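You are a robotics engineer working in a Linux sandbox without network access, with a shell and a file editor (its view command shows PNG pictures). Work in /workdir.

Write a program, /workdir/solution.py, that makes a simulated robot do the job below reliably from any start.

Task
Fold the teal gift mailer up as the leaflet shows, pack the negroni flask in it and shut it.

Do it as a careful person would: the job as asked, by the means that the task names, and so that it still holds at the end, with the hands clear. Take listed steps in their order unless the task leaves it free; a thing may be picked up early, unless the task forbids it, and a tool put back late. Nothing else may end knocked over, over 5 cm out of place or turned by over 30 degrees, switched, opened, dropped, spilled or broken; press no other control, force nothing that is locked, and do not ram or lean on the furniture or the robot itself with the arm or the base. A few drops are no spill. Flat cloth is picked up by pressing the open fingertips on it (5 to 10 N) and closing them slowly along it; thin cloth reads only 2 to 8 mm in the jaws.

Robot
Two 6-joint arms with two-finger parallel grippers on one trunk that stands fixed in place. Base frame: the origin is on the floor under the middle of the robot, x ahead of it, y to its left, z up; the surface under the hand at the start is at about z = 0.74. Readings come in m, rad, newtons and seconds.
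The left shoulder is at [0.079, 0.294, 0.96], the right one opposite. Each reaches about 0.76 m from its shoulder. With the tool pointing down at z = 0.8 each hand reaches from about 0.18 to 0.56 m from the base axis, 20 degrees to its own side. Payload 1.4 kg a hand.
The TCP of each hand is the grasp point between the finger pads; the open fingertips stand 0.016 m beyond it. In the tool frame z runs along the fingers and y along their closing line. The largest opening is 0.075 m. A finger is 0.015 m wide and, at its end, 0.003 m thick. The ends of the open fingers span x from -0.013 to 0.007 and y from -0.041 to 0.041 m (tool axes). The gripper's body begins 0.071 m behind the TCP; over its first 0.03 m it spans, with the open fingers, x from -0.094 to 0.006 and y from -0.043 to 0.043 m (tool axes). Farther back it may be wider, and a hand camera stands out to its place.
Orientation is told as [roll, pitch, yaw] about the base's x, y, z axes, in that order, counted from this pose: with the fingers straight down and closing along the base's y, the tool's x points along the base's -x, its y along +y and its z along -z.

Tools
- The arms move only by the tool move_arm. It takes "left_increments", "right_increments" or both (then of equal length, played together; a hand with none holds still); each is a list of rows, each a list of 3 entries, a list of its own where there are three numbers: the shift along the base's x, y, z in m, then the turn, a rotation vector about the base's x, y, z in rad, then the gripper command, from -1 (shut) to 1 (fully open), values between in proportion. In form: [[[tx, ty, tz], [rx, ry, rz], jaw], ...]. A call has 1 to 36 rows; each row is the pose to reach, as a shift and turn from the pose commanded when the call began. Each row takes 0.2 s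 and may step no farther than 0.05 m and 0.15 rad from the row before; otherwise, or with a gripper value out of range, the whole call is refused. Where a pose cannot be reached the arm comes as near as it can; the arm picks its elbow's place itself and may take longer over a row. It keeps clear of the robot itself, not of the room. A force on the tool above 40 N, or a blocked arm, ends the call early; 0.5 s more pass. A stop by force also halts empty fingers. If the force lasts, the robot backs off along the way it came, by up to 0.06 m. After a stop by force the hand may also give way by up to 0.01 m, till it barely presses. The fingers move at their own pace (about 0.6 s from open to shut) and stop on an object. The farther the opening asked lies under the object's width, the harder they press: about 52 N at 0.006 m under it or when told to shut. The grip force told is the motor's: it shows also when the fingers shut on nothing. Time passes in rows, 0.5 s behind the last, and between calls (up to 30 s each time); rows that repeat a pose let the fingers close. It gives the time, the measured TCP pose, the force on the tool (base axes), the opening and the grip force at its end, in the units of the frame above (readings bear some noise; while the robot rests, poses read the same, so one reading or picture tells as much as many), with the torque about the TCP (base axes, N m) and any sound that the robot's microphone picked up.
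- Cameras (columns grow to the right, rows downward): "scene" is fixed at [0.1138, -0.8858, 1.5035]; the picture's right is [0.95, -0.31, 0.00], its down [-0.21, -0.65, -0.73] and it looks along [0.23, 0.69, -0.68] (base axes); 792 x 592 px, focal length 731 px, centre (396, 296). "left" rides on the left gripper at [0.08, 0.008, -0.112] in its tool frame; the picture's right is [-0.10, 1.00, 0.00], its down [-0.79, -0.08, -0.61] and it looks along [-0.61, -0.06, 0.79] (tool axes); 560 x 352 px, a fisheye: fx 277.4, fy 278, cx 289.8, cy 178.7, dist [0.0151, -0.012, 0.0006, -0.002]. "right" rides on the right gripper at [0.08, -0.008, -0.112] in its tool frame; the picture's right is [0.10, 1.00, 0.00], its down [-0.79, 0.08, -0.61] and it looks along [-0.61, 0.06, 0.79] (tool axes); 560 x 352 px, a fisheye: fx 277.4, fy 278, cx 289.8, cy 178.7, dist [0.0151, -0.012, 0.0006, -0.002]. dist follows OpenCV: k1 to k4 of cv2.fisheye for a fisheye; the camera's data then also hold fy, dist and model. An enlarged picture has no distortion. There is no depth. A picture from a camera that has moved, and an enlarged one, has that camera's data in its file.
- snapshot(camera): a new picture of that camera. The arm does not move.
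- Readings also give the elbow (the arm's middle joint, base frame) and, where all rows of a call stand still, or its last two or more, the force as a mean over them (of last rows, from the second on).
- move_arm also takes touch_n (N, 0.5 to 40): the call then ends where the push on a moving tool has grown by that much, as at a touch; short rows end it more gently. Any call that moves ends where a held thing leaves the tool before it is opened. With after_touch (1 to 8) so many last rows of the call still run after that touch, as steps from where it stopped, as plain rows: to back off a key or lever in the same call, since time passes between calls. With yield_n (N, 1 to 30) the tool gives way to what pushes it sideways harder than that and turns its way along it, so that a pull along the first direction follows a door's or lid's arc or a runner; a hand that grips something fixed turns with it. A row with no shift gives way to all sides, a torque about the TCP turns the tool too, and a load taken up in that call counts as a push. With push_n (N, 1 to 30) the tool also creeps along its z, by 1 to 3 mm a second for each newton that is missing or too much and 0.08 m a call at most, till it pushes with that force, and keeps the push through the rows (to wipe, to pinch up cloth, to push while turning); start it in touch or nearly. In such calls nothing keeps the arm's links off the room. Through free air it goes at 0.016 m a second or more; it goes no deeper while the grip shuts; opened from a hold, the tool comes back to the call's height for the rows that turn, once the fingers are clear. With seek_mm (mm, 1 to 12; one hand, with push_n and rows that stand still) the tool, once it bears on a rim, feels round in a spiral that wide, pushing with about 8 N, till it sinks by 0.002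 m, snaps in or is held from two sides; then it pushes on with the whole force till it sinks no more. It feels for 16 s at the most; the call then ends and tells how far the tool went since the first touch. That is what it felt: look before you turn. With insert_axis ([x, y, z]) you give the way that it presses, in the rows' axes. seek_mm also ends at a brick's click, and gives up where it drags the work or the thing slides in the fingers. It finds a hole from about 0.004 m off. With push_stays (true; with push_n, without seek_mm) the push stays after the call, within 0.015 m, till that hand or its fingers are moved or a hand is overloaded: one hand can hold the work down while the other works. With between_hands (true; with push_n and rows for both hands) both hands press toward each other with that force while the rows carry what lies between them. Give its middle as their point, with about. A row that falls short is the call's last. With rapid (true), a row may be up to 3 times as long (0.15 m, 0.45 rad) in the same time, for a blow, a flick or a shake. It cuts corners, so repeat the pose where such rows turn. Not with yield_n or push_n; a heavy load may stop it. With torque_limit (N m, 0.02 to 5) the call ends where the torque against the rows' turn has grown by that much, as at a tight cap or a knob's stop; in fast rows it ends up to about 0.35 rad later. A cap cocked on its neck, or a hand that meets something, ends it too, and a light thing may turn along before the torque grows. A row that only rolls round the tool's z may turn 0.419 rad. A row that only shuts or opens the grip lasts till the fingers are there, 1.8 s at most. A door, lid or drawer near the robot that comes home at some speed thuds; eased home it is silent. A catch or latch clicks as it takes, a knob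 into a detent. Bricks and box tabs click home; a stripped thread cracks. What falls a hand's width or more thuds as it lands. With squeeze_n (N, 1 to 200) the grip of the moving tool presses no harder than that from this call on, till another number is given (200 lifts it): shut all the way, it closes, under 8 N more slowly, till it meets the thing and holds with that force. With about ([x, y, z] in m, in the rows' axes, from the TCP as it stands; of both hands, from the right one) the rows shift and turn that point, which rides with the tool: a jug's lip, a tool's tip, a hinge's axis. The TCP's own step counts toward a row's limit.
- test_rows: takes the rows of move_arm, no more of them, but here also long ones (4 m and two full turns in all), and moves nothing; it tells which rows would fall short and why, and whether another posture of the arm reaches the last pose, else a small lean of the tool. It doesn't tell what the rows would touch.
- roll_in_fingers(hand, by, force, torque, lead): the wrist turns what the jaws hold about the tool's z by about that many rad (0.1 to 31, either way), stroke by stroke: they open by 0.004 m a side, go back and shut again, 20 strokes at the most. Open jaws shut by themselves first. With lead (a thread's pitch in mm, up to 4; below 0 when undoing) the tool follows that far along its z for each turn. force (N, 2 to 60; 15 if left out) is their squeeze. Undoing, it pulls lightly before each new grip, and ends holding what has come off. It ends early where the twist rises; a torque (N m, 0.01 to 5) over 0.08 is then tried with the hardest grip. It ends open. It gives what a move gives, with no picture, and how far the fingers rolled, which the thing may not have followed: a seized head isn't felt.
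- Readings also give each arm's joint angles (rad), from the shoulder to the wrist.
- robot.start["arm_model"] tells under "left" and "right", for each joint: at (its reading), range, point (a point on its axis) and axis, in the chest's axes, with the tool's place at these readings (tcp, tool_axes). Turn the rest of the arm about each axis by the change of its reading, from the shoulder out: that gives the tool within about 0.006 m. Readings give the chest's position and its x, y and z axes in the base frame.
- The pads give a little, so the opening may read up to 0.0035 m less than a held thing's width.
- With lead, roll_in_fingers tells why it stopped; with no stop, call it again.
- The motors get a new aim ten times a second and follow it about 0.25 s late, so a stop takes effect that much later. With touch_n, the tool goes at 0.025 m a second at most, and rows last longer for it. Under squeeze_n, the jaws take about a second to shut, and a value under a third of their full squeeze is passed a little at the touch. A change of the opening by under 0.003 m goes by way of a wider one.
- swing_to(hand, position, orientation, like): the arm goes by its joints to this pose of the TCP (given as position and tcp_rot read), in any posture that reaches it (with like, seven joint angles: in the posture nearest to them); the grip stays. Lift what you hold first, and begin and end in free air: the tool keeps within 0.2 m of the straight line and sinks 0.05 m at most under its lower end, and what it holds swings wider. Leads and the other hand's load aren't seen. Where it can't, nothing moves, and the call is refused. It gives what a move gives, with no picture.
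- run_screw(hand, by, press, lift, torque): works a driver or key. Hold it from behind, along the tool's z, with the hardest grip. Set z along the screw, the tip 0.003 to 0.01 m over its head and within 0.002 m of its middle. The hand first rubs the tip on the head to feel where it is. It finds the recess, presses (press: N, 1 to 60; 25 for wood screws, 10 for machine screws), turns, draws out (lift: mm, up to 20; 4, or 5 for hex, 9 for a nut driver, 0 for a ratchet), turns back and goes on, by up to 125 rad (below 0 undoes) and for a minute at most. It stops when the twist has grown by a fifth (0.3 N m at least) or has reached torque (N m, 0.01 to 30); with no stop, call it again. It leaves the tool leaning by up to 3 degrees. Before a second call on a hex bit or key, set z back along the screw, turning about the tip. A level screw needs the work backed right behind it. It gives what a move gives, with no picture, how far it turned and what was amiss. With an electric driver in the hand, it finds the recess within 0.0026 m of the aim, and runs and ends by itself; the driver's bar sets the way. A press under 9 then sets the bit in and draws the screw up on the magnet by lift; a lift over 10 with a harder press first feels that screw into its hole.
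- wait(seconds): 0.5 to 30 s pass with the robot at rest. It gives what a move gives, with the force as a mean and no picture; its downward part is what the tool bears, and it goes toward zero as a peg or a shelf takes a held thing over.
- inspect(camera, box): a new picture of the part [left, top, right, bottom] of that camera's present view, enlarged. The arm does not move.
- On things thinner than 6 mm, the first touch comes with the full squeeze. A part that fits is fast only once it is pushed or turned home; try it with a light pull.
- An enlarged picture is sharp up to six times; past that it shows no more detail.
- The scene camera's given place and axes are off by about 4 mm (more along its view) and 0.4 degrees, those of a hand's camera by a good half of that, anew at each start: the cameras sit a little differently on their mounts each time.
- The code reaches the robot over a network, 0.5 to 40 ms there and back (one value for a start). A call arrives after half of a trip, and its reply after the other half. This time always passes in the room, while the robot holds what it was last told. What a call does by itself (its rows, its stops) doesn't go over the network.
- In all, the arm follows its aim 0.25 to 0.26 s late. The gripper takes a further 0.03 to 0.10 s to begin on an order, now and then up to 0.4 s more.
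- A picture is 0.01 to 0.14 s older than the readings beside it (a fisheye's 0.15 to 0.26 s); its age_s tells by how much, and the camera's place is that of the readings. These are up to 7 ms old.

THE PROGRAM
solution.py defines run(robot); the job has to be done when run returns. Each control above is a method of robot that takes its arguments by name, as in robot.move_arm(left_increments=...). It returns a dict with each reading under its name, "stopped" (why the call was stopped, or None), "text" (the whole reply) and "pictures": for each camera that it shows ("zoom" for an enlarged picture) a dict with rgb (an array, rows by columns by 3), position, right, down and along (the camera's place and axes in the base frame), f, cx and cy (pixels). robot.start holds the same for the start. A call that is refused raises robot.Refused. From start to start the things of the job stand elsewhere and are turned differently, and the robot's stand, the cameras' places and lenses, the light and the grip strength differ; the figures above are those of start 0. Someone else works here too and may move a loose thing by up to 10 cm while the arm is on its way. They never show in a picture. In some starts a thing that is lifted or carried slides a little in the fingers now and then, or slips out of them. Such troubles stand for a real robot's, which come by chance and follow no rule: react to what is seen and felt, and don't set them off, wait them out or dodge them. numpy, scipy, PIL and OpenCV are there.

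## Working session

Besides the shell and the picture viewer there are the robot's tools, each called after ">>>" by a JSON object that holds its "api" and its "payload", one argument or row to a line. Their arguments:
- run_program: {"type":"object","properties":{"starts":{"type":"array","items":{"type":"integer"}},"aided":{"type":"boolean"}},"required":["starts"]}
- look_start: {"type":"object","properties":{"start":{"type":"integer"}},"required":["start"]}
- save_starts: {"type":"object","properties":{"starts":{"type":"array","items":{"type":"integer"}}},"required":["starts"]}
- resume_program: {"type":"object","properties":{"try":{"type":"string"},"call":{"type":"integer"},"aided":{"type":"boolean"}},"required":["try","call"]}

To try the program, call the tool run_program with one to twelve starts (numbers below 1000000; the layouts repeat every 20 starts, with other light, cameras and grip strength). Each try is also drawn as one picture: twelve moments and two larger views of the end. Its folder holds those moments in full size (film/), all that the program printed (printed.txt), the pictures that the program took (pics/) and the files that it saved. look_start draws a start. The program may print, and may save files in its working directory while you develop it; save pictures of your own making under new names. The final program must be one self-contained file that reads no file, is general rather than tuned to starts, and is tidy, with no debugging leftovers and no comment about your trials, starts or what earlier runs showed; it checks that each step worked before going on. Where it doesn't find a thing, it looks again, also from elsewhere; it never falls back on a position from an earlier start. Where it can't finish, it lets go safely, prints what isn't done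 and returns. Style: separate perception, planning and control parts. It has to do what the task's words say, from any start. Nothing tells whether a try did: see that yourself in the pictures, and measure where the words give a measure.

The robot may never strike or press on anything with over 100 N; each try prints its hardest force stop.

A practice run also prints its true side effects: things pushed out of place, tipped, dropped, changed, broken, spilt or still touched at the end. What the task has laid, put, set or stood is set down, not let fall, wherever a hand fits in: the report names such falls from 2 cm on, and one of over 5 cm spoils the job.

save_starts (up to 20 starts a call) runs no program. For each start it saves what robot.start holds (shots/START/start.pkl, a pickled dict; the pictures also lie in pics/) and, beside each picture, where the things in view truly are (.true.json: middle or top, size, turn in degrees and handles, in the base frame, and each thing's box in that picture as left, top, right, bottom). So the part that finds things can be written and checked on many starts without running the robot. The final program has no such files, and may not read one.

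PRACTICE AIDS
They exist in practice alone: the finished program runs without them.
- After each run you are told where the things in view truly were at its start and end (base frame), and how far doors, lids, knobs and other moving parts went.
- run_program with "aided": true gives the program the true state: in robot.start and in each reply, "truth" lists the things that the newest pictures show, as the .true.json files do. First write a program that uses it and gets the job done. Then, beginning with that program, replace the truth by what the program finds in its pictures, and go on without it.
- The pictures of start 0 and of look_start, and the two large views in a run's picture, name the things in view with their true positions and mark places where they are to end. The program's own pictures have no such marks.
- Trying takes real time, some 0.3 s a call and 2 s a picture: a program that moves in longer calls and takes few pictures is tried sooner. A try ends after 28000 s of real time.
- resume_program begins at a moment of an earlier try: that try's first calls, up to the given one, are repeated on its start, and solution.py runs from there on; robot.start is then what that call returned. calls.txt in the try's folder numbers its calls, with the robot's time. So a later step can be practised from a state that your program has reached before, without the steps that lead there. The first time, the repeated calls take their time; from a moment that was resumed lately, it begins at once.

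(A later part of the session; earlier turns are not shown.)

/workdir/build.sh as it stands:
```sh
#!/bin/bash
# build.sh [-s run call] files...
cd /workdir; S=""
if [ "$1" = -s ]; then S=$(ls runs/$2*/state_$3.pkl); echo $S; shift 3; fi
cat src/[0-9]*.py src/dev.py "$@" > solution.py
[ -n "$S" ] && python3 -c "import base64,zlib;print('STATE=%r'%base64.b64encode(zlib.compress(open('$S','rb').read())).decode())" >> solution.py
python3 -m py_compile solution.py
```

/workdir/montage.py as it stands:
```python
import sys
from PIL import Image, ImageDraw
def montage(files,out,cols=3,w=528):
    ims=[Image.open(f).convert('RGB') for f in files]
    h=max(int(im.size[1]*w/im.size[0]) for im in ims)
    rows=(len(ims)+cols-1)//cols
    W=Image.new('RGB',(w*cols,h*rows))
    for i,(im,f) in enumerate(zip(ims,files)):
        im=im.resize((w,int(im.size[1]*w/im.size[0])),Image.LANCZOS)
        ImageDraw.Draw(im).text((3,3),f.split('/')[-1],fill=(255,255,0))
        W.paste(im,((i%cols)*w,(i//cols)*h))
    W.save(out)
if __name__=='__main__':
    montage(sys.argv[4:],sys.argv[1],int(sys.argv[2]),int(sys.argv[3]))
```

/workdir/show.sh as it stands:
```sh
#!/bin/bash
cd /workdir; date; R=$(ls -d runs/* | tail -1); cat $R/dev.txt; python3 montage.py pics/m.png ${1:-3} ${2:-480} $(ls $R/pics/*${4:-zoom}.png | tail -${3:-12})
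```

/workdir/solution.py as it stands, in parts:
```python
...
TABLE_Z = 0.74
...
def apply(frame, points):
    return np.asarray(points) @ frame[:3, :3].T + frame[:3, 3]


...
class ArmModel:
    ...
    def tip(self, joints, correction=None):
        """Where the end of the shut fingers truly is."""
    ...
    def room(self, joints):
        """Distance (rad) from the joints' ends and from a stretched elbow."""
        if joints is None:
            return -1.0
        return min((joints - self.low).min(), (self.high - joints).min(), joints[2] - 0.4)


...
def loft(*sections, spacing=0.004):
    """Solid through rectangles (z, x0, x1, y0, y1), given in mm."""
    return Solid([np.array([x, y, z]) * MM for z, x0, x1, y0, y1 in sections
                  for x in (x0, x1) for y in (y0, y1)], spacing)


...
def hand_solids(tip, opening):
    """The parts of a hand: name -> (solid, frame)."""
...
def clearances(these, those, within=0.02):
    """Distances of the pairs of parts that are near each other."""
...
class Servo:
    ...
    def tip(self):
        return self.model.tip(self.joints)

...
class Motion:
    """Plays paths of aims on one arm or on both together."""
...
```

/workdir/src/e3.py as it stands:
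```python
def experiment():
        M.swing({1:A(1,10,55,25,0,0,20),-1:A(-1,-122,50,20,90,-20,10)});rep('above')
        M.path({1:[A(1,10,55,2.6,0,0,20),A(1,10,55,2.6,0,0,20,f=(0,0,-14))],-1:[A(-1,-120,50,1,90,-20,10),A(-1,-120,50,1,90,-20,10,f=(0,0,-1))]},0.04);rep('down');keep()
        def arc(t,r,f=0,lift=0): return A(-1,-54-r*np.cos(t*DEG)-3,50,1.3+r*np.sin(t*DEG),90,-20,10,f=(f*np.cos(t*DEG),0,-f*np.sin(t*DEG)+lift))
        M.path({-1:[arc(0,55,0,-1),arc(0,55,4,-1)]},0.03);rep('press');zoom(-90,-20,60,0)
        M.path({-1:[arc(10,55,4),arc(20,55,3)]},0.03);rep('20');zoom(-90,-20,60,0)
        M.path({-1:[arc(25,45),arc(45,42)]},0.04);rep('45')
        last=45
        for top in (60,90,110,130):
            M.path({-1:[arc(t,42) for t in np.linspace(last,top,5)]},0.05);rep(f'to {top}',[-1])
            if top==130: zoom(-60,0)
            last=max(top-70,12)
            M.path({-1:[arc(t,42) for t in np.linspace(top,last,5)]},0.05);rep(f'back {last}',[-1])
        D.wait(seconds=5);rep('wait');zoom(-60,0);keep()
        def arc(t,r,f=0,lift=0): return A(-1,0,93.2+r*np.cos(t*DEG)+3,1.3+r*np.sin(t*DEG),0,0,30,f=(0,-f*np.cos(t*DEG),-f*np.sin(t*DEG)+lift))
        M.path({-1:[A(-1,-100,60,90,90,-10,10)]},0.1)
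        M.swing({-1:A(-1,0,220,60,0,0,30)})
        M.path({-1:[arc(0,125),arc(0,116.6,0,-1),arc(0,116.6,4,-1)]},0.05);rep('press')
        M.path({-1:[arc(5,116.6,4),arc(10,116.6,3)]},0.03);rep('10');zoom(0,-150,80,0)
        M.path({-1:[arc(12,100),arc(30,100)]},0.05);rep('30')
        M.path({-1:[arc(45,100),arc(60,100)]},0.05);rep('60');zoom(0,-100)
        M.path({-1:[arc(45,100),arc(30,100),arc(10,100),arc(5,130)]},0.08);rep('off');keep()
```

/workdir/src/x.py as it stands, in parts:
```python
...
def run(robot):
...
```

```bash
/workdir/show.sh 3 520 6
```

```text
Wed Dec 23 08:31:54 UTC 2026
60 above | l [ 9.2 54.9 23.8] e[-0.8 -0.1 -1.2] | r [-122.6 -50.6 18.9] e[-0.6 -0.6 -1.1] | [0.372, -0.002, 0.742] -90.0
  !! 61 move_arm ["right hand out of reach, approached as far as the arm can: row 1 (row 1: the arm would meet the robot's body; short by 0.008 m and 0.0 rad)"]ls: cannot access 'runs/010_start0/pics/*zoom.png': No such file or directory
Traceback (most recent call last):
  File "/workdir/montage.py", line 14, in <module>
    montage(sys.argv[4:],sys.argv[1],int(sys.argv[2]),int(sys.argv[3]))
    ~~~~~~~^^^^^^^^^^^^^^^^^^^^^^^^^^^^^^^^^^^^^^^^^^^^^^^^^^^^^^^^^^^^
  File "/workdir/montage.py", line 5, in montage
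    h=max(int(im.size[1]*w/im.size[0]) for im in ims)
ValueError: max() iterable argument is empty
```

```bash
cd /workdir && cat > dry.py <<'E'
import solution as S, os
from solution import *
os.makedirs('/tmp/dry',exist_ok=True)
st=pickle.load(open('shots/0/start.pkl','rb'));os.chdir('/tmp/dry')
PL={'plate':(loft((850,-90,152,-470,470),(895,-90,152,-470,470),spacing=0.02),np.eye(4))}
def play(self,rows):
    count=max(len(a) for a in rows.values());worst={};self.robot.n+=1
    for i in range(count):
        for s,a in rows.items():
            a=a[min(i,len(a)-1)];v=self.servos[s];v.joints=v.wanted=v.sent=a.joints;v.opening=v.read_opening=a.opening;v.force=a.force
            r=v.model.room(a.joints)
            if r<0.06: worst['room',s]=min(worst.get(('room',s),1),r)
        H={s:hand_solids(v.tip(),v.opening) for s,v in self.servos.items()}
        c=clearances(H[1],H[-1],0.008)
        for s in rows:
            c.update(clearances(H[s],PL,0.008))
            for k,(so,at) in H[s].items():
                z=apply(at,so.corners)[:,2].min()-TABLE_Z
                if z<(-0.003 if k[-1]==0 else 0.006): c[k,'table']=z
        for k,d in c.items(): worst[k]=min(worst.get(k,1),d)
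    if worst: print(self.robot.n,'line',[f.lineno for f in traceback.extract_stack() if f.name=='experiment'],[(k,round(float(d)*1000)) for k,d in sorted(worst.items(),key=lambda x:x[1])[:3]])
Motion.play=play;Motion.look=lambda s,*a:[]
S.zoom=S.rep=S.keep=lambda *a,**k:None
class R:
    start=st;Refused=KeyError
    def __getattr__(s,n): return lambda **k:dict(st,text='')
S.run(R());print('dry done')
E
sed -i 's/90,-20,10/90,-8,10/g' src/e3.py; ./build.sh -s 009 59 src/x.py src/e3.py; timeout 100 python3 dry.py
```

```text
runs/009_start0/state_59.pkl
dry done
```

>>> {"api": "resume_program", "payload": {
  "try": "009_start0",
  "call": 59,
  "aided": true
}}

```text
start 0: the program ran to its end; ended at 102 s after 27 calls; force stops 0; side effects: gift is still touched; picture: runs/011_start0/film.png
truly, at the start (base frame, m): teal gift mailer middle [0.29, -0.026, 0.741], turned -94.0 degrees; negroni flask middle [0.45, 0.341, 0.753], turned 97.0 degrees; teal gift mailer inside top [0.294, -0.026, 0.743], turned -94.0 degrees; teal gift mailer left inner wall middle [0.303, 0.156, 0.741], turned to 0.0 degrees (shut 90.0, open 0.0); teal gift mailer left wall top middle [0.301, 0.126, 0.741], turned to 0.0 degrees (shut 90.0, open 0.0); teal gift mailer left outer wall middle [0.299, 0.095, 0.741], turned to -0.0 degrees (shut 90.0, open 0.0); teal gift mailer left back ear middle [0.378, 0.082, 0.741], turned to 0.0 degrees (shut 90.0, open 0.0); teal gift mailer right outer wall middle [0.282, -0.146, 0.741], turned to -0.0 degrees (shut 90.0, open 0.0); teal gift mailer right front ear middle [0.203, -0.133, 0.741], turned to -0.0 degrees (shut 90.0, open 0.0); teal gift mailer front wall middle [0.209, -0.02, 0.741], turned to 0.0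 degrees (shut 90.0, open 0.0); teal gift mailer left front ear middle [0.218, 0.093, 0.741], turned to -0.0 degrees (shut 90.0, open 0.0); teal gift mailer right wall top middle [0.28, -0.177, 0.741], turned to 0.0 degrees (shut 90.0, open 0.0); teal gift mailer left lid wing middle [0.459, 0.065, 0.741], turned to 0.0 degrees (shut 90.0, open 0.0); teal gift mailer right back ear middle [0.363, -0.144, 0.741], turned to 0.0 degrees (shut 90.0, open 0.0); teal gift mailer back wall middle [0.372, -0.031, 0.741], turned to -0.0 degrees (shut 90.0, open 0.0); teal gift mailer right inner wall middle [0.278, -0.207, 0.741], turned to 0.0 degrees (shut 90.0, open 0.0)
truly, at the end (base frame, m): teal gift mailer middle [0.372, -0.002, 0.741], turned -90.0 degrees; negroni flask middle [0.45, 0.341, 0.753], turned 97.0 degrees; teal gift mailer inside top [0.376, -0.002, 0.743], turned -90.0 degrees; teal gift mailer right inner wall middle [0.371, -0.184, 0.742], turned to -0.0 degrees (shut 90.0, open 0.0); teal gift mailer left outer wall middle [0.372, 0.119, 0.742], turned to 0.0 degrees (shut 90.0, open 0.0); teal gift mailer right wall top middle [0.371, -0.154, 0.742], turned to -0.0 degrees (shut 90.0, open 0.0); teal gift mailer left back ear middle [0.452, 0.111, 0.742], turned to 0.1 degrees (shut 90.0, open 0.0); teal gift mailer left wall top middle [0.372, 0.15, 0.742], turned to -0.0 degrees (shut 90.0, open 0.0); teal gift mailer back wall middle [0.453, -0.002, 0.741], turned to 0.0 degrees (shut 90.0, open 0.0); teal gift mailer left front ear middle [0.292, 0.112, 0.742], turned to 0.0 degrees (shut 90.0, open 0.0); teal gift mailer front wall middle [0.29, -0.002, 0.742], turned to 0.4 degrees (shut 90.0, open 0.0); teal gift mailer right outer wall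 middle [0.371, -0.123, 0.741], turned to 0.0 degrees (shut 90.0, open 0.0); teal gift mailer left inner wall middle [0.373, 0.18, 0.742], turned to -0.0 degrees (shut 90.0, open 0.0); teal gift mailer right back ear middle [0.451, -0.116, 0.742], turned to 0.1 degrees (shut 90.0, open 0.0); teal gift mailer right front ear middle [0.291, -0.115, 0.742], turned to 0.0 degrees (shut 90.0, open 0.0); teal gift mailer left lid wing middle [0.534, 0.099, 0.742], turned to 0.1 degrees (shut 90.0, open 0.0)
truly, parts that move: teal gift mailer left inner wall turns from 90 (shut) to 0 (open) degrees: 0 at the start, 0 to 0 on the way, -0 at the end; teal gift mailer left wall top turns from 90 (shut) to 0 (open) degrees: 0 at the start, 0 to 0 on the way, -0 at the end; teal gift mailer left outer wall turns from 90 (shut) to 0 (open) degrees: -0 at the start, -0 to -0 on the way, 0 at the end; teal gift mailer left back ear turns from 90 (shut) to 0 (open) degrees: 0 at the start, 0 to 0.1 on the way, 0.1 at the end; teal gift mailer right outer wall turns from 90 (shut) to 0 (open) degrees: -0 at the start, -0 to -0 on the way, 0 at the end; teal gift mailer right front ear turns from 90 (shut) to 0 (open) degrees: -0 at the start, -0 to -0 on the way, 0 at the end; teal gift mailer front wall turns from 90 (shut) to 0 (open) degrees: 0 at the start, 0 to 0.4 on the way, 0.4 at the end; teal gift mailer left front ear turns from 90 (shut) to 0 (open) degrees: -0 at the start, -0 to -0 on the way, 0 at the end
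```

```bash
/workdir/show.sh 3 520 6
```

```text
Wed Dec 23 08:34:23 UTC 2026
60 above | l [ 8.8 55. 23.7] e[-1.2 0. -1.3] | r [-122.7 -50. 19.2] e[-0.7 0. -0.8] | [0.372, -0.002, 0.742] -90.0
61 down | l [ 7.1 57.2 -0.5] e[-2.9 2.2 -3.1] | r [-121. -52.3 1.8] e[-1. -2.3 0.8] | [0.372, -0.002, 0.741] -90.0
== checkpoint 61
62 press | l [ 7. 56.9 -0.5] e[-3. 1.9 -3.1] | r [-119.3 -53. 2.1] e[-7.3 -3. 0.8] | [0.372, -0.002, 0.741] -90.0
64 20 | l [ 6.9 56.9 -0.4] e[-3.1 1.9 -3. ] | r [-101.8 -48.2 21.7] e[6.9 1.8 1.6] | [0.372, -0.002, 0.741] -90.0
66 45 | l [ 6.9 56.9 -0.4] e[-3.1 1.9 -3. ] | r [-87.2 -48.1 31.8] e[-0.5 1.9 0.8] | [0.372, -0.002, 0.741] -90.0
67 to 60 | r [-78.6 -48.5 38.3] e[-0.6 1.5 0.6] | [0.372, -0.002, 0.741] -90.0
68 back 12 | r [-98.8 -52.1 9.9] e[-0.7 -2.1 -0.1] | [0.372, -0.002, 0.741] -90.0
69 to 90 | r [-59. -49.7 43.3] e[-2. 0.3 0. ] | [0.372, -0.002, 0.741] -90.0
70 back 20 | r [-97.5 -50.1 15.7] e[-1.1 -0.1 0. ] | [0.372, -0.002, 0.741] -90.0
71 to 110 | r [-44.7 -50.4 40.4] e[-2.1 -0.4 -0.3] | [0.372, -0.002, 0.741] -90.0
72 back 40 | r [-90.6 -50.5 27.9] e[-1.4 -0.5 -0.4] | [0.372, -0.002, 0.741] -90.0
73 to 130 | r [-30. -47.7 33.7] e[0. 2.3 0.2] | [0.372, -0.002, 0.741] -90.0
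75 back 60 | r [-77.2 -50.9 37.3] e[ 0.8 -0.9 -0.4] | [0.372, -0.002, 0.741] -90.0
76 wait | l [ 6.9 56.8 -0.4] e[-3.1 1.8 -3. ] | r [-77.2 -50.9 37.3] e[ 0.8 -0.9 -0.4] | [0.372, -0.002, 0.741] -90.0
== checkpoint 77
80 press | l [ 6.8 56.6 -0.4] e[-3.2 1.6 -3. ] | r [ 0.5 -210.6 1.4] e[0.5 2.2 0.1] | [0.372, -0.002, 0.741] -90.0
81 10 | l [ 6.8 56.6 -0.4] e[-3.2 1.6 -3. ] | r [ 0.2 -208.5 22.5] e[0.2 2.5 1. ] | [0.372, -0.002, 0.741] -90.0
83 30 | l [ 6.8 56.6 -0.3] e[-3.2 1.6 -2.9] | r [ 0.9 -182.2 52.5] e[0.9 0.6 1.2] | [0.372, -0.002, 0.741] -90.0
84 60 | l [ 6.8 56.6 -0.3] e[-3.2 1.6 -2.9] | r [ -1.3 -146.6 88.9] e[-1.3 -0.4 1. ] | [0.372, -0.002, 0.741] -90.0
86 off | l [ 7. 56.5 -0.3] e[-3. 1.5 -2.9] | r [ 2.4 -224.8 12.9] e[2.4 0.9 0.2] | [0.372, -0.002, 0.741] -90.0
== checkpoint 86
```

View /workdir/pics/m.png

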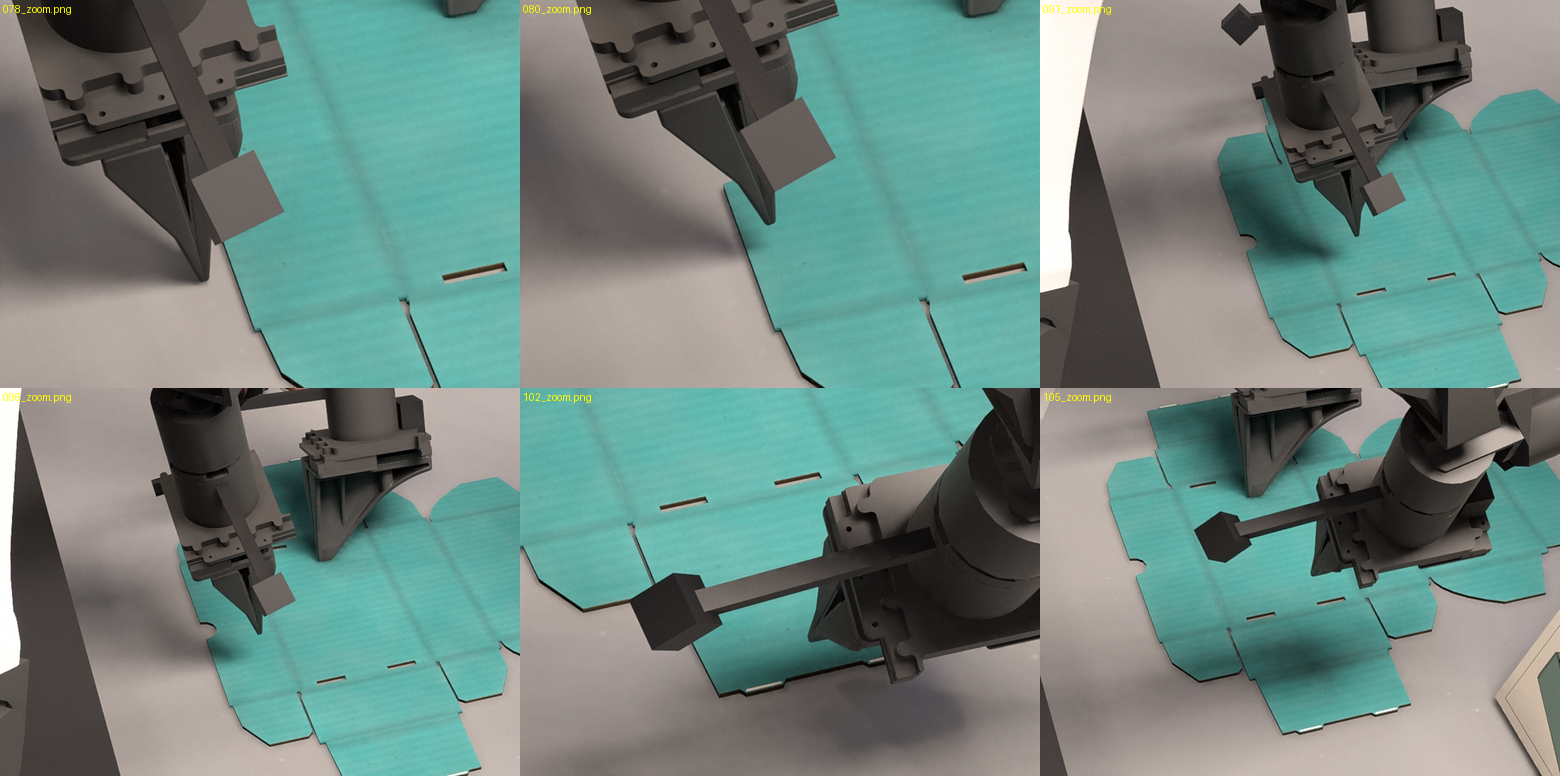

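```bash
cd /workdir && ls && wc -l src/* && cat src/10_geom.py src/20_arm.py
```

```text
__pycache__
a1.py
a2.py
a3.py
a4.py
a5.py
a6.py
a7.py
build.sh
cal1.pkl
dry.py
geo.py
montage.py
pics
rect.py
runs
shots
show.sh
solution.py
src
start0
t1.py
t2.py
   83 src/10_geom.py
  168 src/20_arm.py
   92 src/30_card.py
  154 src/40_see.py
  174 src/60_ctl.py
   31 src/base0.py
   64 src/card0.py
   39 src/dev.py
   31 src/e1.py
   34 src/e2.py
   22 src/e3.py
   18 src/e4.py
   32 src/x.py
  942 total
import pickle
import time

import cv2
import numpy as np
from scipy.spatial import ConvexHull
from scipy.spatial.transform import Rotation

# =============================================================================
# Geometry
# =============================================================================

MM = 0.001
DEG = np.pi / 180
TABLE_Z = 0.74
LEFT, RIGHT = 1, -1
SIDES = (LEFT, RIGHT)
NAME = {LEFT: "left", RIGHT: "right"}
DOWN = np.diag([-1.0, 1.0, -1.0])


class Failed(Exception):
    """A step could not be done."""


def rotv(vector):
    return cv2.Rodrigues(np.asarray(vector, float))[0]


def logr(matrix):
    return Rotation.from_matrix(matrix).as_rotvec()


def pose(rotation, position):
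    out = np.eye(4)
    out[:3, :3] = rotation
    out[:3, 3] = position
    return out


def shift(x, y, z):
    return pose(np.eye(3), (x, y, z))


def inv(frame):
    return pose(frame[:3, :3].T, -frame[:3, :3].T @ frame[:3, 3])


def apply(frame, points):
    return np.asarray(points) @ frame[:3, :3].T + frame[:3, 3]


def delta(six):
    return pose(rotv(six[3:]), six[:3])


def undelta(frame):
    return np.r_[frame[:3, 3], logr(frame[:3, :3])]


def gap(goal, now):
    """Shift and turn, in base axes, that lead from one pose to another."""
    return np.r_[goal[:3, 3] - now[:3, 3], logr(goal[:3, :3] @ now[:3, :3].T)]


def blend(a, b, part):
    step = gap(b, a) * part
    return pose(rotv(step[3:]) @ a[:3, :3], a[:3, 3] + step[:3])


def on_table(place):
    """Frame of a thing that lies on the table at (x, y, yaw)."""
    return pose(rotv((0, 0, place[2])), (place[0], place[1], TABLE_Z))


def wrap(angle, period=2 * np.pi):
    return (angle + period / 2) % period - period / 2


def cross(a, b):
    return a[..., [1, 2, 0]] * b[..., [2, 0, 1]] - a[..., [2, 0, 1]] * b[..., [1, 2, 0]]


# =============================================================================
# Model of an arm and its hand
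# =============================================================================

TIP = shift(0, 0, 0.016)
REAL_JOINTS = [0, 1, 3, 4, 5, 6]


class ArmModel:
    """Kinematics as read from the motors, and as corrected by the cameras.

    The correction holds: joint zeros (6), sag of the joints under gravity (6),
    seat of the arm (6) and seat of the hand's camera (6).
    """

    SPREAD = np.r_[[0.02, 0.03, 0.03, 0.05, 0.05, 0.05], [1e-5, 0.002, 0.003, 0.02, 0.02, 0.02],
                   [0.012] * 3, [0.025] * 3, [0.002] * 3, [0.004] * 3]

    def __init__(self, start, side):
        given = start["arm_model"][NAME[side]]
        chest = pose(np.array(start["chest axes"]).T, start["chest position"])
        self.side = side
        self.rest = np.array(given["at"])[REAL_JOINTS]
        self.low, self.high = np.array(given["range"])[REAL_JOINTS].T
        self.points = apply(chest, given["point"])[REAL_JOINTS]
        axes = np.array(given["axis"])[REAL_JOINTS] @ chest[:3, :3].T
        self.axes = axes / np.linalg.norm(axes, axis=1)[:, None]
        self.tool = pose(rotv(logr(chest[:3, :3] @ np.array(given["tool_axes"]).T)),
                         apply(chest, given["tcp"]))
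        self.mount = inv(read_pose(start, side)) @ camera_pose(start["pictures"][NAME[side]])
        self.correction = np.zeros(len(self.SPREAD))

    def chain(self, joints):
        """Read TCP pose, and each joint's axis and a point on it."""
        turn, offset = np.eye(3), np.zeros(3)
        axes, points = np.empty((6, 3)), np.empty((6, 3))
        for i, angle in enumerate(joints - self.rest):
            axes[i] = turn @ self.axes[i]
            points[i] = turn @ self.points[i] + offset
            turn = turn @ rotv(self.axes[i] * angle)
            offset = points[i] - turn @ self.points[i]
        return pose(turn, offset) @ self.tool, axes, points

    def read_tcp(self, joints):
        return self.chain(joints)[0]

    def jacobian(self, joints):
        tcp, axes, points = self.chain(joints)
        return np.vstack([cross(axes, (tcp @ TIP)[:3, 3] - points).T, axes.T])

    def tip(self, joints, correction=None):
        """Where the end of the shut fingers truly is."""
        fix = self.correction if correction is None else correction
        tcp, axes, points = self.chain(joints)
        load = -10 * cross(axes, apply(tcp, (-0.044, 0, -0.13)) - points)[:, 2]
        seat = shift(*self.points[0])
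        return (seat @ delta(fix[12:18]) @ inv(seat)
                @ self.read_tcp(joints + fix[:6] + fix[6:12] * load) @ TIP)

    def camera(self, joints, correction=None):
        fix = self.correction if correction is None else correction
        return self.tip(joints, fix) @ inv(TIP) @ self.mount @ delta(fix[18:])

    def solve(self, goal, seed=None, forward=None):
        """Joint angles that bring the fingertips to the goal, or None."""
        forward = forward or self.tip
        if seed is None:
            way = goal[:3, 3] - self.points[0]
            swing = -self.side * np.arctan2(way[1], way[0])
            yaw = np.arctan2(-goal[0, 1] - goal[1, 0], goal[1, 1] - goal[0, 0])
            seed = [swing, 0.6, 1.6, 0.9, np.pi / 2, wrap(swing + self.side * yaw)]
        joints = np.array(seed, float)
        for _ in range(30):
            miss = gap(goal, forward(joints))
            if np.abs(miss).max() < 2e-5:
                return joints
            jac = self.jacobian(joints)
            step = jac.T @ np.linalg.solve(jac @ jac.T + 1e-5 * np.eye(6), miss)
            joints += step * min(1, 0.4 / np.abs(step).max())
        return None

    def room(self, joints):
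        """Distance (rad) from the joints' ends and from a stretched elbow."""
        if joints is None:
            return -1.0
        return min((joints - self.low).min(), (self.high - joints).min(), joints[2] - 0.4)


def read_pose(reply, side):
    turn = Rotation.from_euler("xyz", reply[NAME[side] + "_tcp_rot"]).as_matrix()
    return pose(turn @ DOWN, reply[NAME[side] + "_position"])


def camera_pose(picture):
    axes = np.array([picture["right"], picture["down"], picture["along"]]).T
    return pose(rotv(logr(axes)), picture["position"])


class Solid:
    """A convex body, with points spread along its edges."""

    def __init__(self, corners, spacing=0.004):
        self.corners = np.array(corners, float)
        hull = ConvexHull(self.corners)
        self.planes = np.unique(hull.equations.round(6), axis=0)
        points = [self.corners]
        for face, neighbours in enumerate(hull.neighbors):
            for skip, other in enumerate(neighbours):
                if other > face and hull.equations[face, :3] @ hull.equations[other, :3] < 0.999:
                    a, b = self.corners[np.delete(hull.simplices[face], skip)]
                    points.append(np.linspace(a, b, int(np.linalg.norm(b - a) / spacing) + 2)[1:-1])
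        self.points = np.vstack(points)
        self.middle = self.corners.mean(0)
        self.radius = np.linalg.norm(self.corners - self.middle, axis=1).max()

    def distance(self, points):
        return (points @ self.planes[:, :3].T + self.planes[:, 3]).max(1)

    def hides(self, eye, points, margin=0.0):
        """Which of the lines from the eye to the points pass through the body."""
        start = self.planes[:, :3] @ eye + self.planes[:, 3] - margin
        rate = (points - eye) @ self.planes[:, :3].T + 1e-12
        at = -start / rate
        return np.where(rate < 0, at, 0).max(1) < np.where(rate > 0, at, 1).min(1)


def loft(*sections, spacing=0.004):
    """Solid through rectangles (z, x0, x1, y0, y1), given in mm."""
    return Solid([np.array([x, y, z]) * MM for z, x0, x1, y0, y1 in sections
                  for x in (x0, x1) for y in (y0, y1)], spacing)


FINGER_SECTIONS = [(0, -7, 6, 0, 3), (-25, -26, 7, 0, 6.5), (-58, -50, 8, 1.5, 15),
                   (-75, -94, 8, 2.5, 20), (-85, -94, 8, 3, 21)]
FINGER = {s: [loft(*[(z, x0, x1, s * y0, s * y1) for z, x0, x1, y0, y1 in pair])
              for pair in zip(FINGER_SECTIONS, FINGER_SECTIONS[1:])] for s in SIDES}
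HAND_BODY = {
    "rail": loft((-85, -98, 12, -50, 50), (-112, -98, 12, -50, 50), spacing=0.008),
    "motor": loft((-112, -90, -14, -30, 30), (-220, -76, -12, -32, 32), spacing=0.008),
    "camera": loft((-113, 64, 100, -21, 21), (-150, 64, 100, -21, 21), spacing=0.008),
    "bracket": loft((-125, -14, 70, -12, 12), (-150, -14, 70, -12, 12), spacing=0.008)}
FULL_OPENING = 0.075


def hand_solids(tip, opening):
    """The parts of a hand: name -> (solid, frame)."""
    parts = {name: (solid, tip) for name, solid in HAND_BODY.items()}
    for s in SIDES:
        for i, solid in enumerate(FINGER[s]):
            parts["finger", s, i] = (solid, tip @ shift(0, s * opening / 2, 0))
    return parts


def clearances(these, those, within=0.02):
    """Distances of the pairs of parts that are near each other."""
    found = {}
    for name, (a, at_a) in these.items():
        middle, back = apply(at_a, a.middle), inv(at_a)
        for other, (b, at_b) in those.items():
            if np.linalg.norm(middle - apply(at_b, b.middle)) < a.radius + b.radius + within:
                b_in_a = back @ at_b
                distance = min(a.distance(apply(b_in_a, b.points)).min(),
                               b.distance(apply(inv(b_in_a), a.points)).min())
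                if distance < within:
                    found[name, other] = distance
    return found
```

```bash
cd /workdir && cat src/30_card.py src/40_see.py
```

```text
# =============================================================================
# Model of the mailer
#
# Its frame lies under the middle of its floor: u toward the lid, v to the left.
# =============================================================================

THICK = 0.0026


class Panel:
    """A stiff piece of the blank; outline and hinge are in mm, as it lies flat."""

    def __init__(self, parent, hinge, axis, outline):
        self.parent = parent
        self.hinge = np.r_[np.array(hinge) * MM, THICK / 2]
        self.axis = np.r_[axis, 0.0]
        if cv2.contourArea(np.float32(outline), True) < 0:
            outline = outline[::-1]
        self.outline = np.array(outline) * MM
        self.solid = Solid([(u, v, z) for u, v in self.outline for z in (0, THICK)])

    def covers(self, point):
        return cv2.pointPolygonTest(np.float32(self.outline / MM), tuple(point / MM), False) >= 0


def make_panels():
    def mirrored(half):
        return half + [(u, -v) for u, v in half[::-1]]

    panels = {
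        "floor": Panel(None, (0, 0), (1, 0), mirrored([(-54, 93.2), (54, 93.2)])),
        "front": Panel("floor", (-54, 0), (0, 1), mirrored(
            [(-99, 0.1), (-100.4, 5.2), (-104.2, 9.1), (-109.6, 10.5), (-109.6, 90.8), (-54, 90.8)])),
        "back": Panel("floor", (54, 0), (0, -1), mirrored([(54, 90.8), (109, 90.8)])),
        "lid": Panel("back", (109, 0), (0, -1), mirrored([(109, 83.3), (215, 83.3)])),
        "flap": Panel("lid", (213.5, 0), (0, -1), mirrored(
            [(213.5, 78.1), (244, 78.1), (251.3, 76), (258.3, 71.6), (262.6, 64.6), (264.7, 57)]))}
    ear = [(57.7, 90), (57.7, 137), (61.5, 141), (92, 141), (105.6, 117), (108, 90)]
    beside = [
        ("front ear", "front", 90, [(-u, v) for u, v in ear]),
        ("back ear", "back", 90, ear),
        ("wing", "lid", 82, [(113, 82), (114.3, 90), (117.7, 98), (125, 107.2), (138, 117.5),
                             (157.5, 129), (192.5, 129), (209.3, 82)]),
        ("outer", "floor", 93.2, [(-54.5, 93.2), (-55.8, 99), (-55.8, 149.8), (55.8, 149.8),
                                  (55.8, 99), (54.5, 93.2)]),
        ("top", "outer", 148.3, [(-51.8, 148.3), (-51.5, 155.2), (51.5, 155.2), (51.8, 148.3)]),
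        ("inner", "top", 155.2, [(-51.5, 155.2), (-48.7, 209.8), (-39, 209.8), (-37, 212.8),
                                 (-20, 212.8), (-18, 209.8), (18, 209.8), (20, 212.8), (37, 212.8),
                                 (39, 209.8), (48.7, 209.8), (51.5, 155.2)])]
    for s in SIDES:
        for name, parent, hinge, outline in beside:
            panels[name, s] = Panel(parent if parent in panels else (parent, s), (0, s * hinge),
                                    (s, 0), [(u, s * v) for u, v in outline])
    return panels


PANELS = make_panels()


def panel_frames(folds, frame=np.eye(4)):
    """Where each panel lies when the creases are folded by these angles (degrees)."""
    frames = {}
    for name, panel in PANELS.items():
        turn = rotv(panel.axis * folds.get(name, 0.0) * DEG)
        frames[name] = frames.get(panel.parent, frame) @ pose(turn, panel.hinge - turn @ panel.hinge)
    return frames


def card_solids(folds, frame):
    return {name: (PANELS[name].solid, at) for name, at in panel_frames(folds, frame).items()}


def edge_samples(panel, spacing=0.004):
    """Points along a panel's outline, each with the way out of the panel."""
    for a, b in zip(panel.outline, np.roll(panel.outline, -1, 0)):
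        length = np.linalg.norm(b - a)
        if length > 0.006 and max(abs(a[1]), abs(b[1])) < 0.211:
            count = int(length / spacing)
            for part in (np.arange(count) + 0.5) / count:
                yield a + part * (b - a), np.array([b[1] - a[1], a[0] - b[0]]) / length


def flat_outline():
    rim = [(np.r_[point, THICK], np.r_[out, 0]) for panel in PANELS.values()
           for point, out in edge_samples(panel)
           if not any(other.covers(point + 0.006 * out) for other in PANELS.values())]
    return np.array([point for point, _ in rim]), np.array([out for _, out in rim])


RIM, RIM_OUT = flat_outline()


# =============================================================================
# Perception
# =============================================================================

class View:
    """A picture with its lens; side is the hand that took it, or 0 for the scene camera."""

    def __init__(self, picture, side, joints=None):
        self.picture, self.side, self.joints = picture, side, joints
        self.rgb = np.asarray(picture["rgb"], np.float32)
        self.height, self.width = self.rgb.shape[:2]

    def project(self, points):
        """Pixels of points given in the camera's frame."""
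        lens = self.picture
        if lens.get("model") == "fisheye":
            off = np.hypot(points[:, 0], points[:, 1]) + 1e-12
            angle = np.arctan2(off, points[:, 2])
            gain = angle * np.polyval(np.r_[lens["dist"][::-1], 1], np.minimum(angle, 1.4) ** 2) / off
        else:
            gain = 1 / np.maximum(points[:, 2], 1e-3)
        return np.c_[points[:, 0] * gain * lens["f"] + lens["cx"] - 0.5,
                     points[:, 1] * gain * lens.get("fy", lens["f"]) + lens["cy"] - 0.5]

    def shows(self, pixels, border=4):
        return ((pixels > border) & (pixels < np.array([self.width, self.height]) - 1 - border)).all(-1)

    def colours(self, pixels):
        pixels = np.float32(pixels)
        return cv2.remap(self.rgb, pixels[..., 0], pixels[..., 1], cv2.INTER_LINEAR,
                         borderMode=cv2.BORDER_REPLICATE)

    def edge_normals(self, points, along, out):
        """Pixels of points on edges, and the unit ways across the edges."""
        pixels = self.project(points)
        tangent = self.project(points + 1e-4 * along) - pixels
        normals = np.c_[tangent[:, 1], -tangent[:, 0]] / (np.linalg.norm(tangent, axis=1)[:, None] + 1e-12)
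        outward = ((self.project(points + 1e-4 * out) - pixels) * normals).sum(1)
        return pixels, normals * np.where(outward < 0, -1, 1)[:, None]


def tealness(rgb):
    return (rgb[..., 1] + rgb[..., 2]) / 2 - rgb[..., 0]


def is_teal(rgb):
    return (tealness(rgb) > 0.22 * rgb[..., 1] + 4) & (rgb[..., 1] > 0.85 * rgb[..., 2])


def peaks(strength, steps):
    """Index, place and height of the highest value in each row."""
    rows = np.arange(len(strength))
    best = strength.argmax(1).clip(1, len(steps) - 2)
    a, b, c = (strength[rows, best + i] for i in (-1, 0, 1))
    fine = (0.5 * (a - c) / np.minimum(a - 2 * b + c, -1e-6)).clip(-1, 1)
    return best, steps[best] + fine * (steps[1] - steps[0]), b


def slopes(function, at, step=1e-6):
    """A vector function's value and its Jacobian."""
    value = function(at)
    return value, np.array([function(at + step * unit) - value for unit in np.eye(len(at))]).T / step


def fit_blank(view, blank, reaches=(30, 20, 10, 5, 3, 3)):
    """Fit the flat blank's frame, as the camera sees it, to the rim of the teal.

    Gives the frame and the information that the picture holds on it, or None.
    """
    for reach in reaches:
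        turn = blank[:3, :3].T
        pixels, normals = view.edge_normals(apply(blank, RIM), RIM_OUT[:, [1, 0, 2]] * (-1, 1, 0) @ turn,
                                            RIM_OUT @ turn)
        steps = np.arange(-reach - 8, reach + 8.1, 0.5)
        strip = view.colours(pixels[:, None] + normals[:, None] * steps[:, None])
        teal, light = cv2.GaussianBlur(tealness(strip), (7, 1), 1.4), strip.mean(2)
        best, offset, height = peaks((np.roll(teal, 2, 1) - np.roll(teal, -2, 1))[:, 16:-16], steps[16:-16])
        found, rows = pixels + normals * offset[:, None], np.arange(len(RIM))
        good = (height > 12) & (light[rows, best + 32] > 0.7 * light[rows, best + 8]) & view.shows(found)
        if good.sum() < 50:
            return None
        for turn in range(6):
            miss, jac = slopes(lambda x: ((view.project(apply(blank @ delta(x), RIM[good])) - found[good])
                                          * normals[good]).sum(1), np.zeros(6))
            weight = 1 / (1 + (miss / max(reach / 6 if turn > 1 else reach, 0.4)) ** 2)
            information = jac.T @ (jac * weight[:, None]) + np.diag([1e4] * 3 + [1e2] * 3)
            blank = blank @ delta(-np.linalg.solve(information, jac.T @ (weight * miss)))
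    close = np.abs(miss) < 0.8
    return (blank, information) if close.sum() > 60 and close.mean() > 0.75 else None


class Calibration:
    """Finds where the arms and cameras truly are, from views of the flat blank."""

    SCENE_SPREAD = np.r_[0.004, 0.004, 0.008, [0.006] * 3]
    ARM_PLAY = np.r_[[0.0006] * 3, [0.0025] * 3]

    def __init__(self, arms, scene_picture):
        self.arms = arms
        self.scene_given = camera_pose(scene_picture)
        self.scene_correction = np.zeros(6)
        self.sightings = []
        self.places = []

    def camera(self, view):
        if view.side:
            return self.arms[view.side].camera(view.joints)
        return self.scene_given @ delta(self.scene_correction)

    def new_place(self, place):
        """The views that follow show the blank at a place of its own."""
        self.places.append(np.array(place, float))

    def add(self, view):
        fit = fit_blank(view, inv(self.camera(view)) @ on_table(self.places[-1]))
        if fit is None:
            return False
        blank, information = fit
        doubt = np.linalg.inv(information)
        if view.side:
            tcp = inv(blank) @ inv(self.arms[view.side].mount)
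            carry = slopes(lambda x: undelta(tcp @ delta(x) @ inv(tcp)), np.zeros(6))[1] * self.ARM_PLAY
            doubt = doubt + carry @ carry.T
        self.sightings.append((view.side, view.joints, len(self.places) - 1, inv(blank),
                               np.linalg.cholesky(np.linalg.inv(doubt)).T))
        return True

    def solve(self):
        size = len(ArmModel.SPREAD)
        slots = {LEFT: np.arange(size), RIGHT: size + np.arange(size), 0: 2 * size + np.arange(6)}
        state = np.concatenate([self.arms[LEFT].correction, self.arms[RIGHT].correction,
                                self.scene_correction, *self.places])
        prior = np.r_[ArmModel.SPREAD, ArmModel.SPREAD, self.SCENE_SPREAD, [10.0] * 3 * len(self.places)] ** -2
        for turn in range(4):
            normal, pull, scores = np.diag(prior), prior * state, []
            for side, joints, place, seen, whiten in self.sightings:
                def misfit(x):
                    eye = self.arms[side].camera(joints, x[:-3]) if side else self.scene_given @ delta(x[:-3])
                    return whiten @ undelta(seen @ inv(eye) @ on_table(x[-3:]))

                used = np.r_[slots[side], 2 * size + 6 + 3 * place + np.arange(3)]
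                miss, jac = slopes(misfit, state[used])
                weight = 1 / (1 + miss @ miss / 40) if turn else 1
                normal[np.ix_(used, used)] += weight * jac.T @ jac
                pull[used] += weight * jac.T @ miss
                scores.append(miss @ miss)
            state = state - np.linalg.solve(normal, pull)
        for side in SIDES:
            self.arms[side].correction = state[slots[side]]
        self.scene_correction = state[slots[0]]
        self.places = list(state[2 * size + 6:].reshape(-1, 3))
        return scores
```

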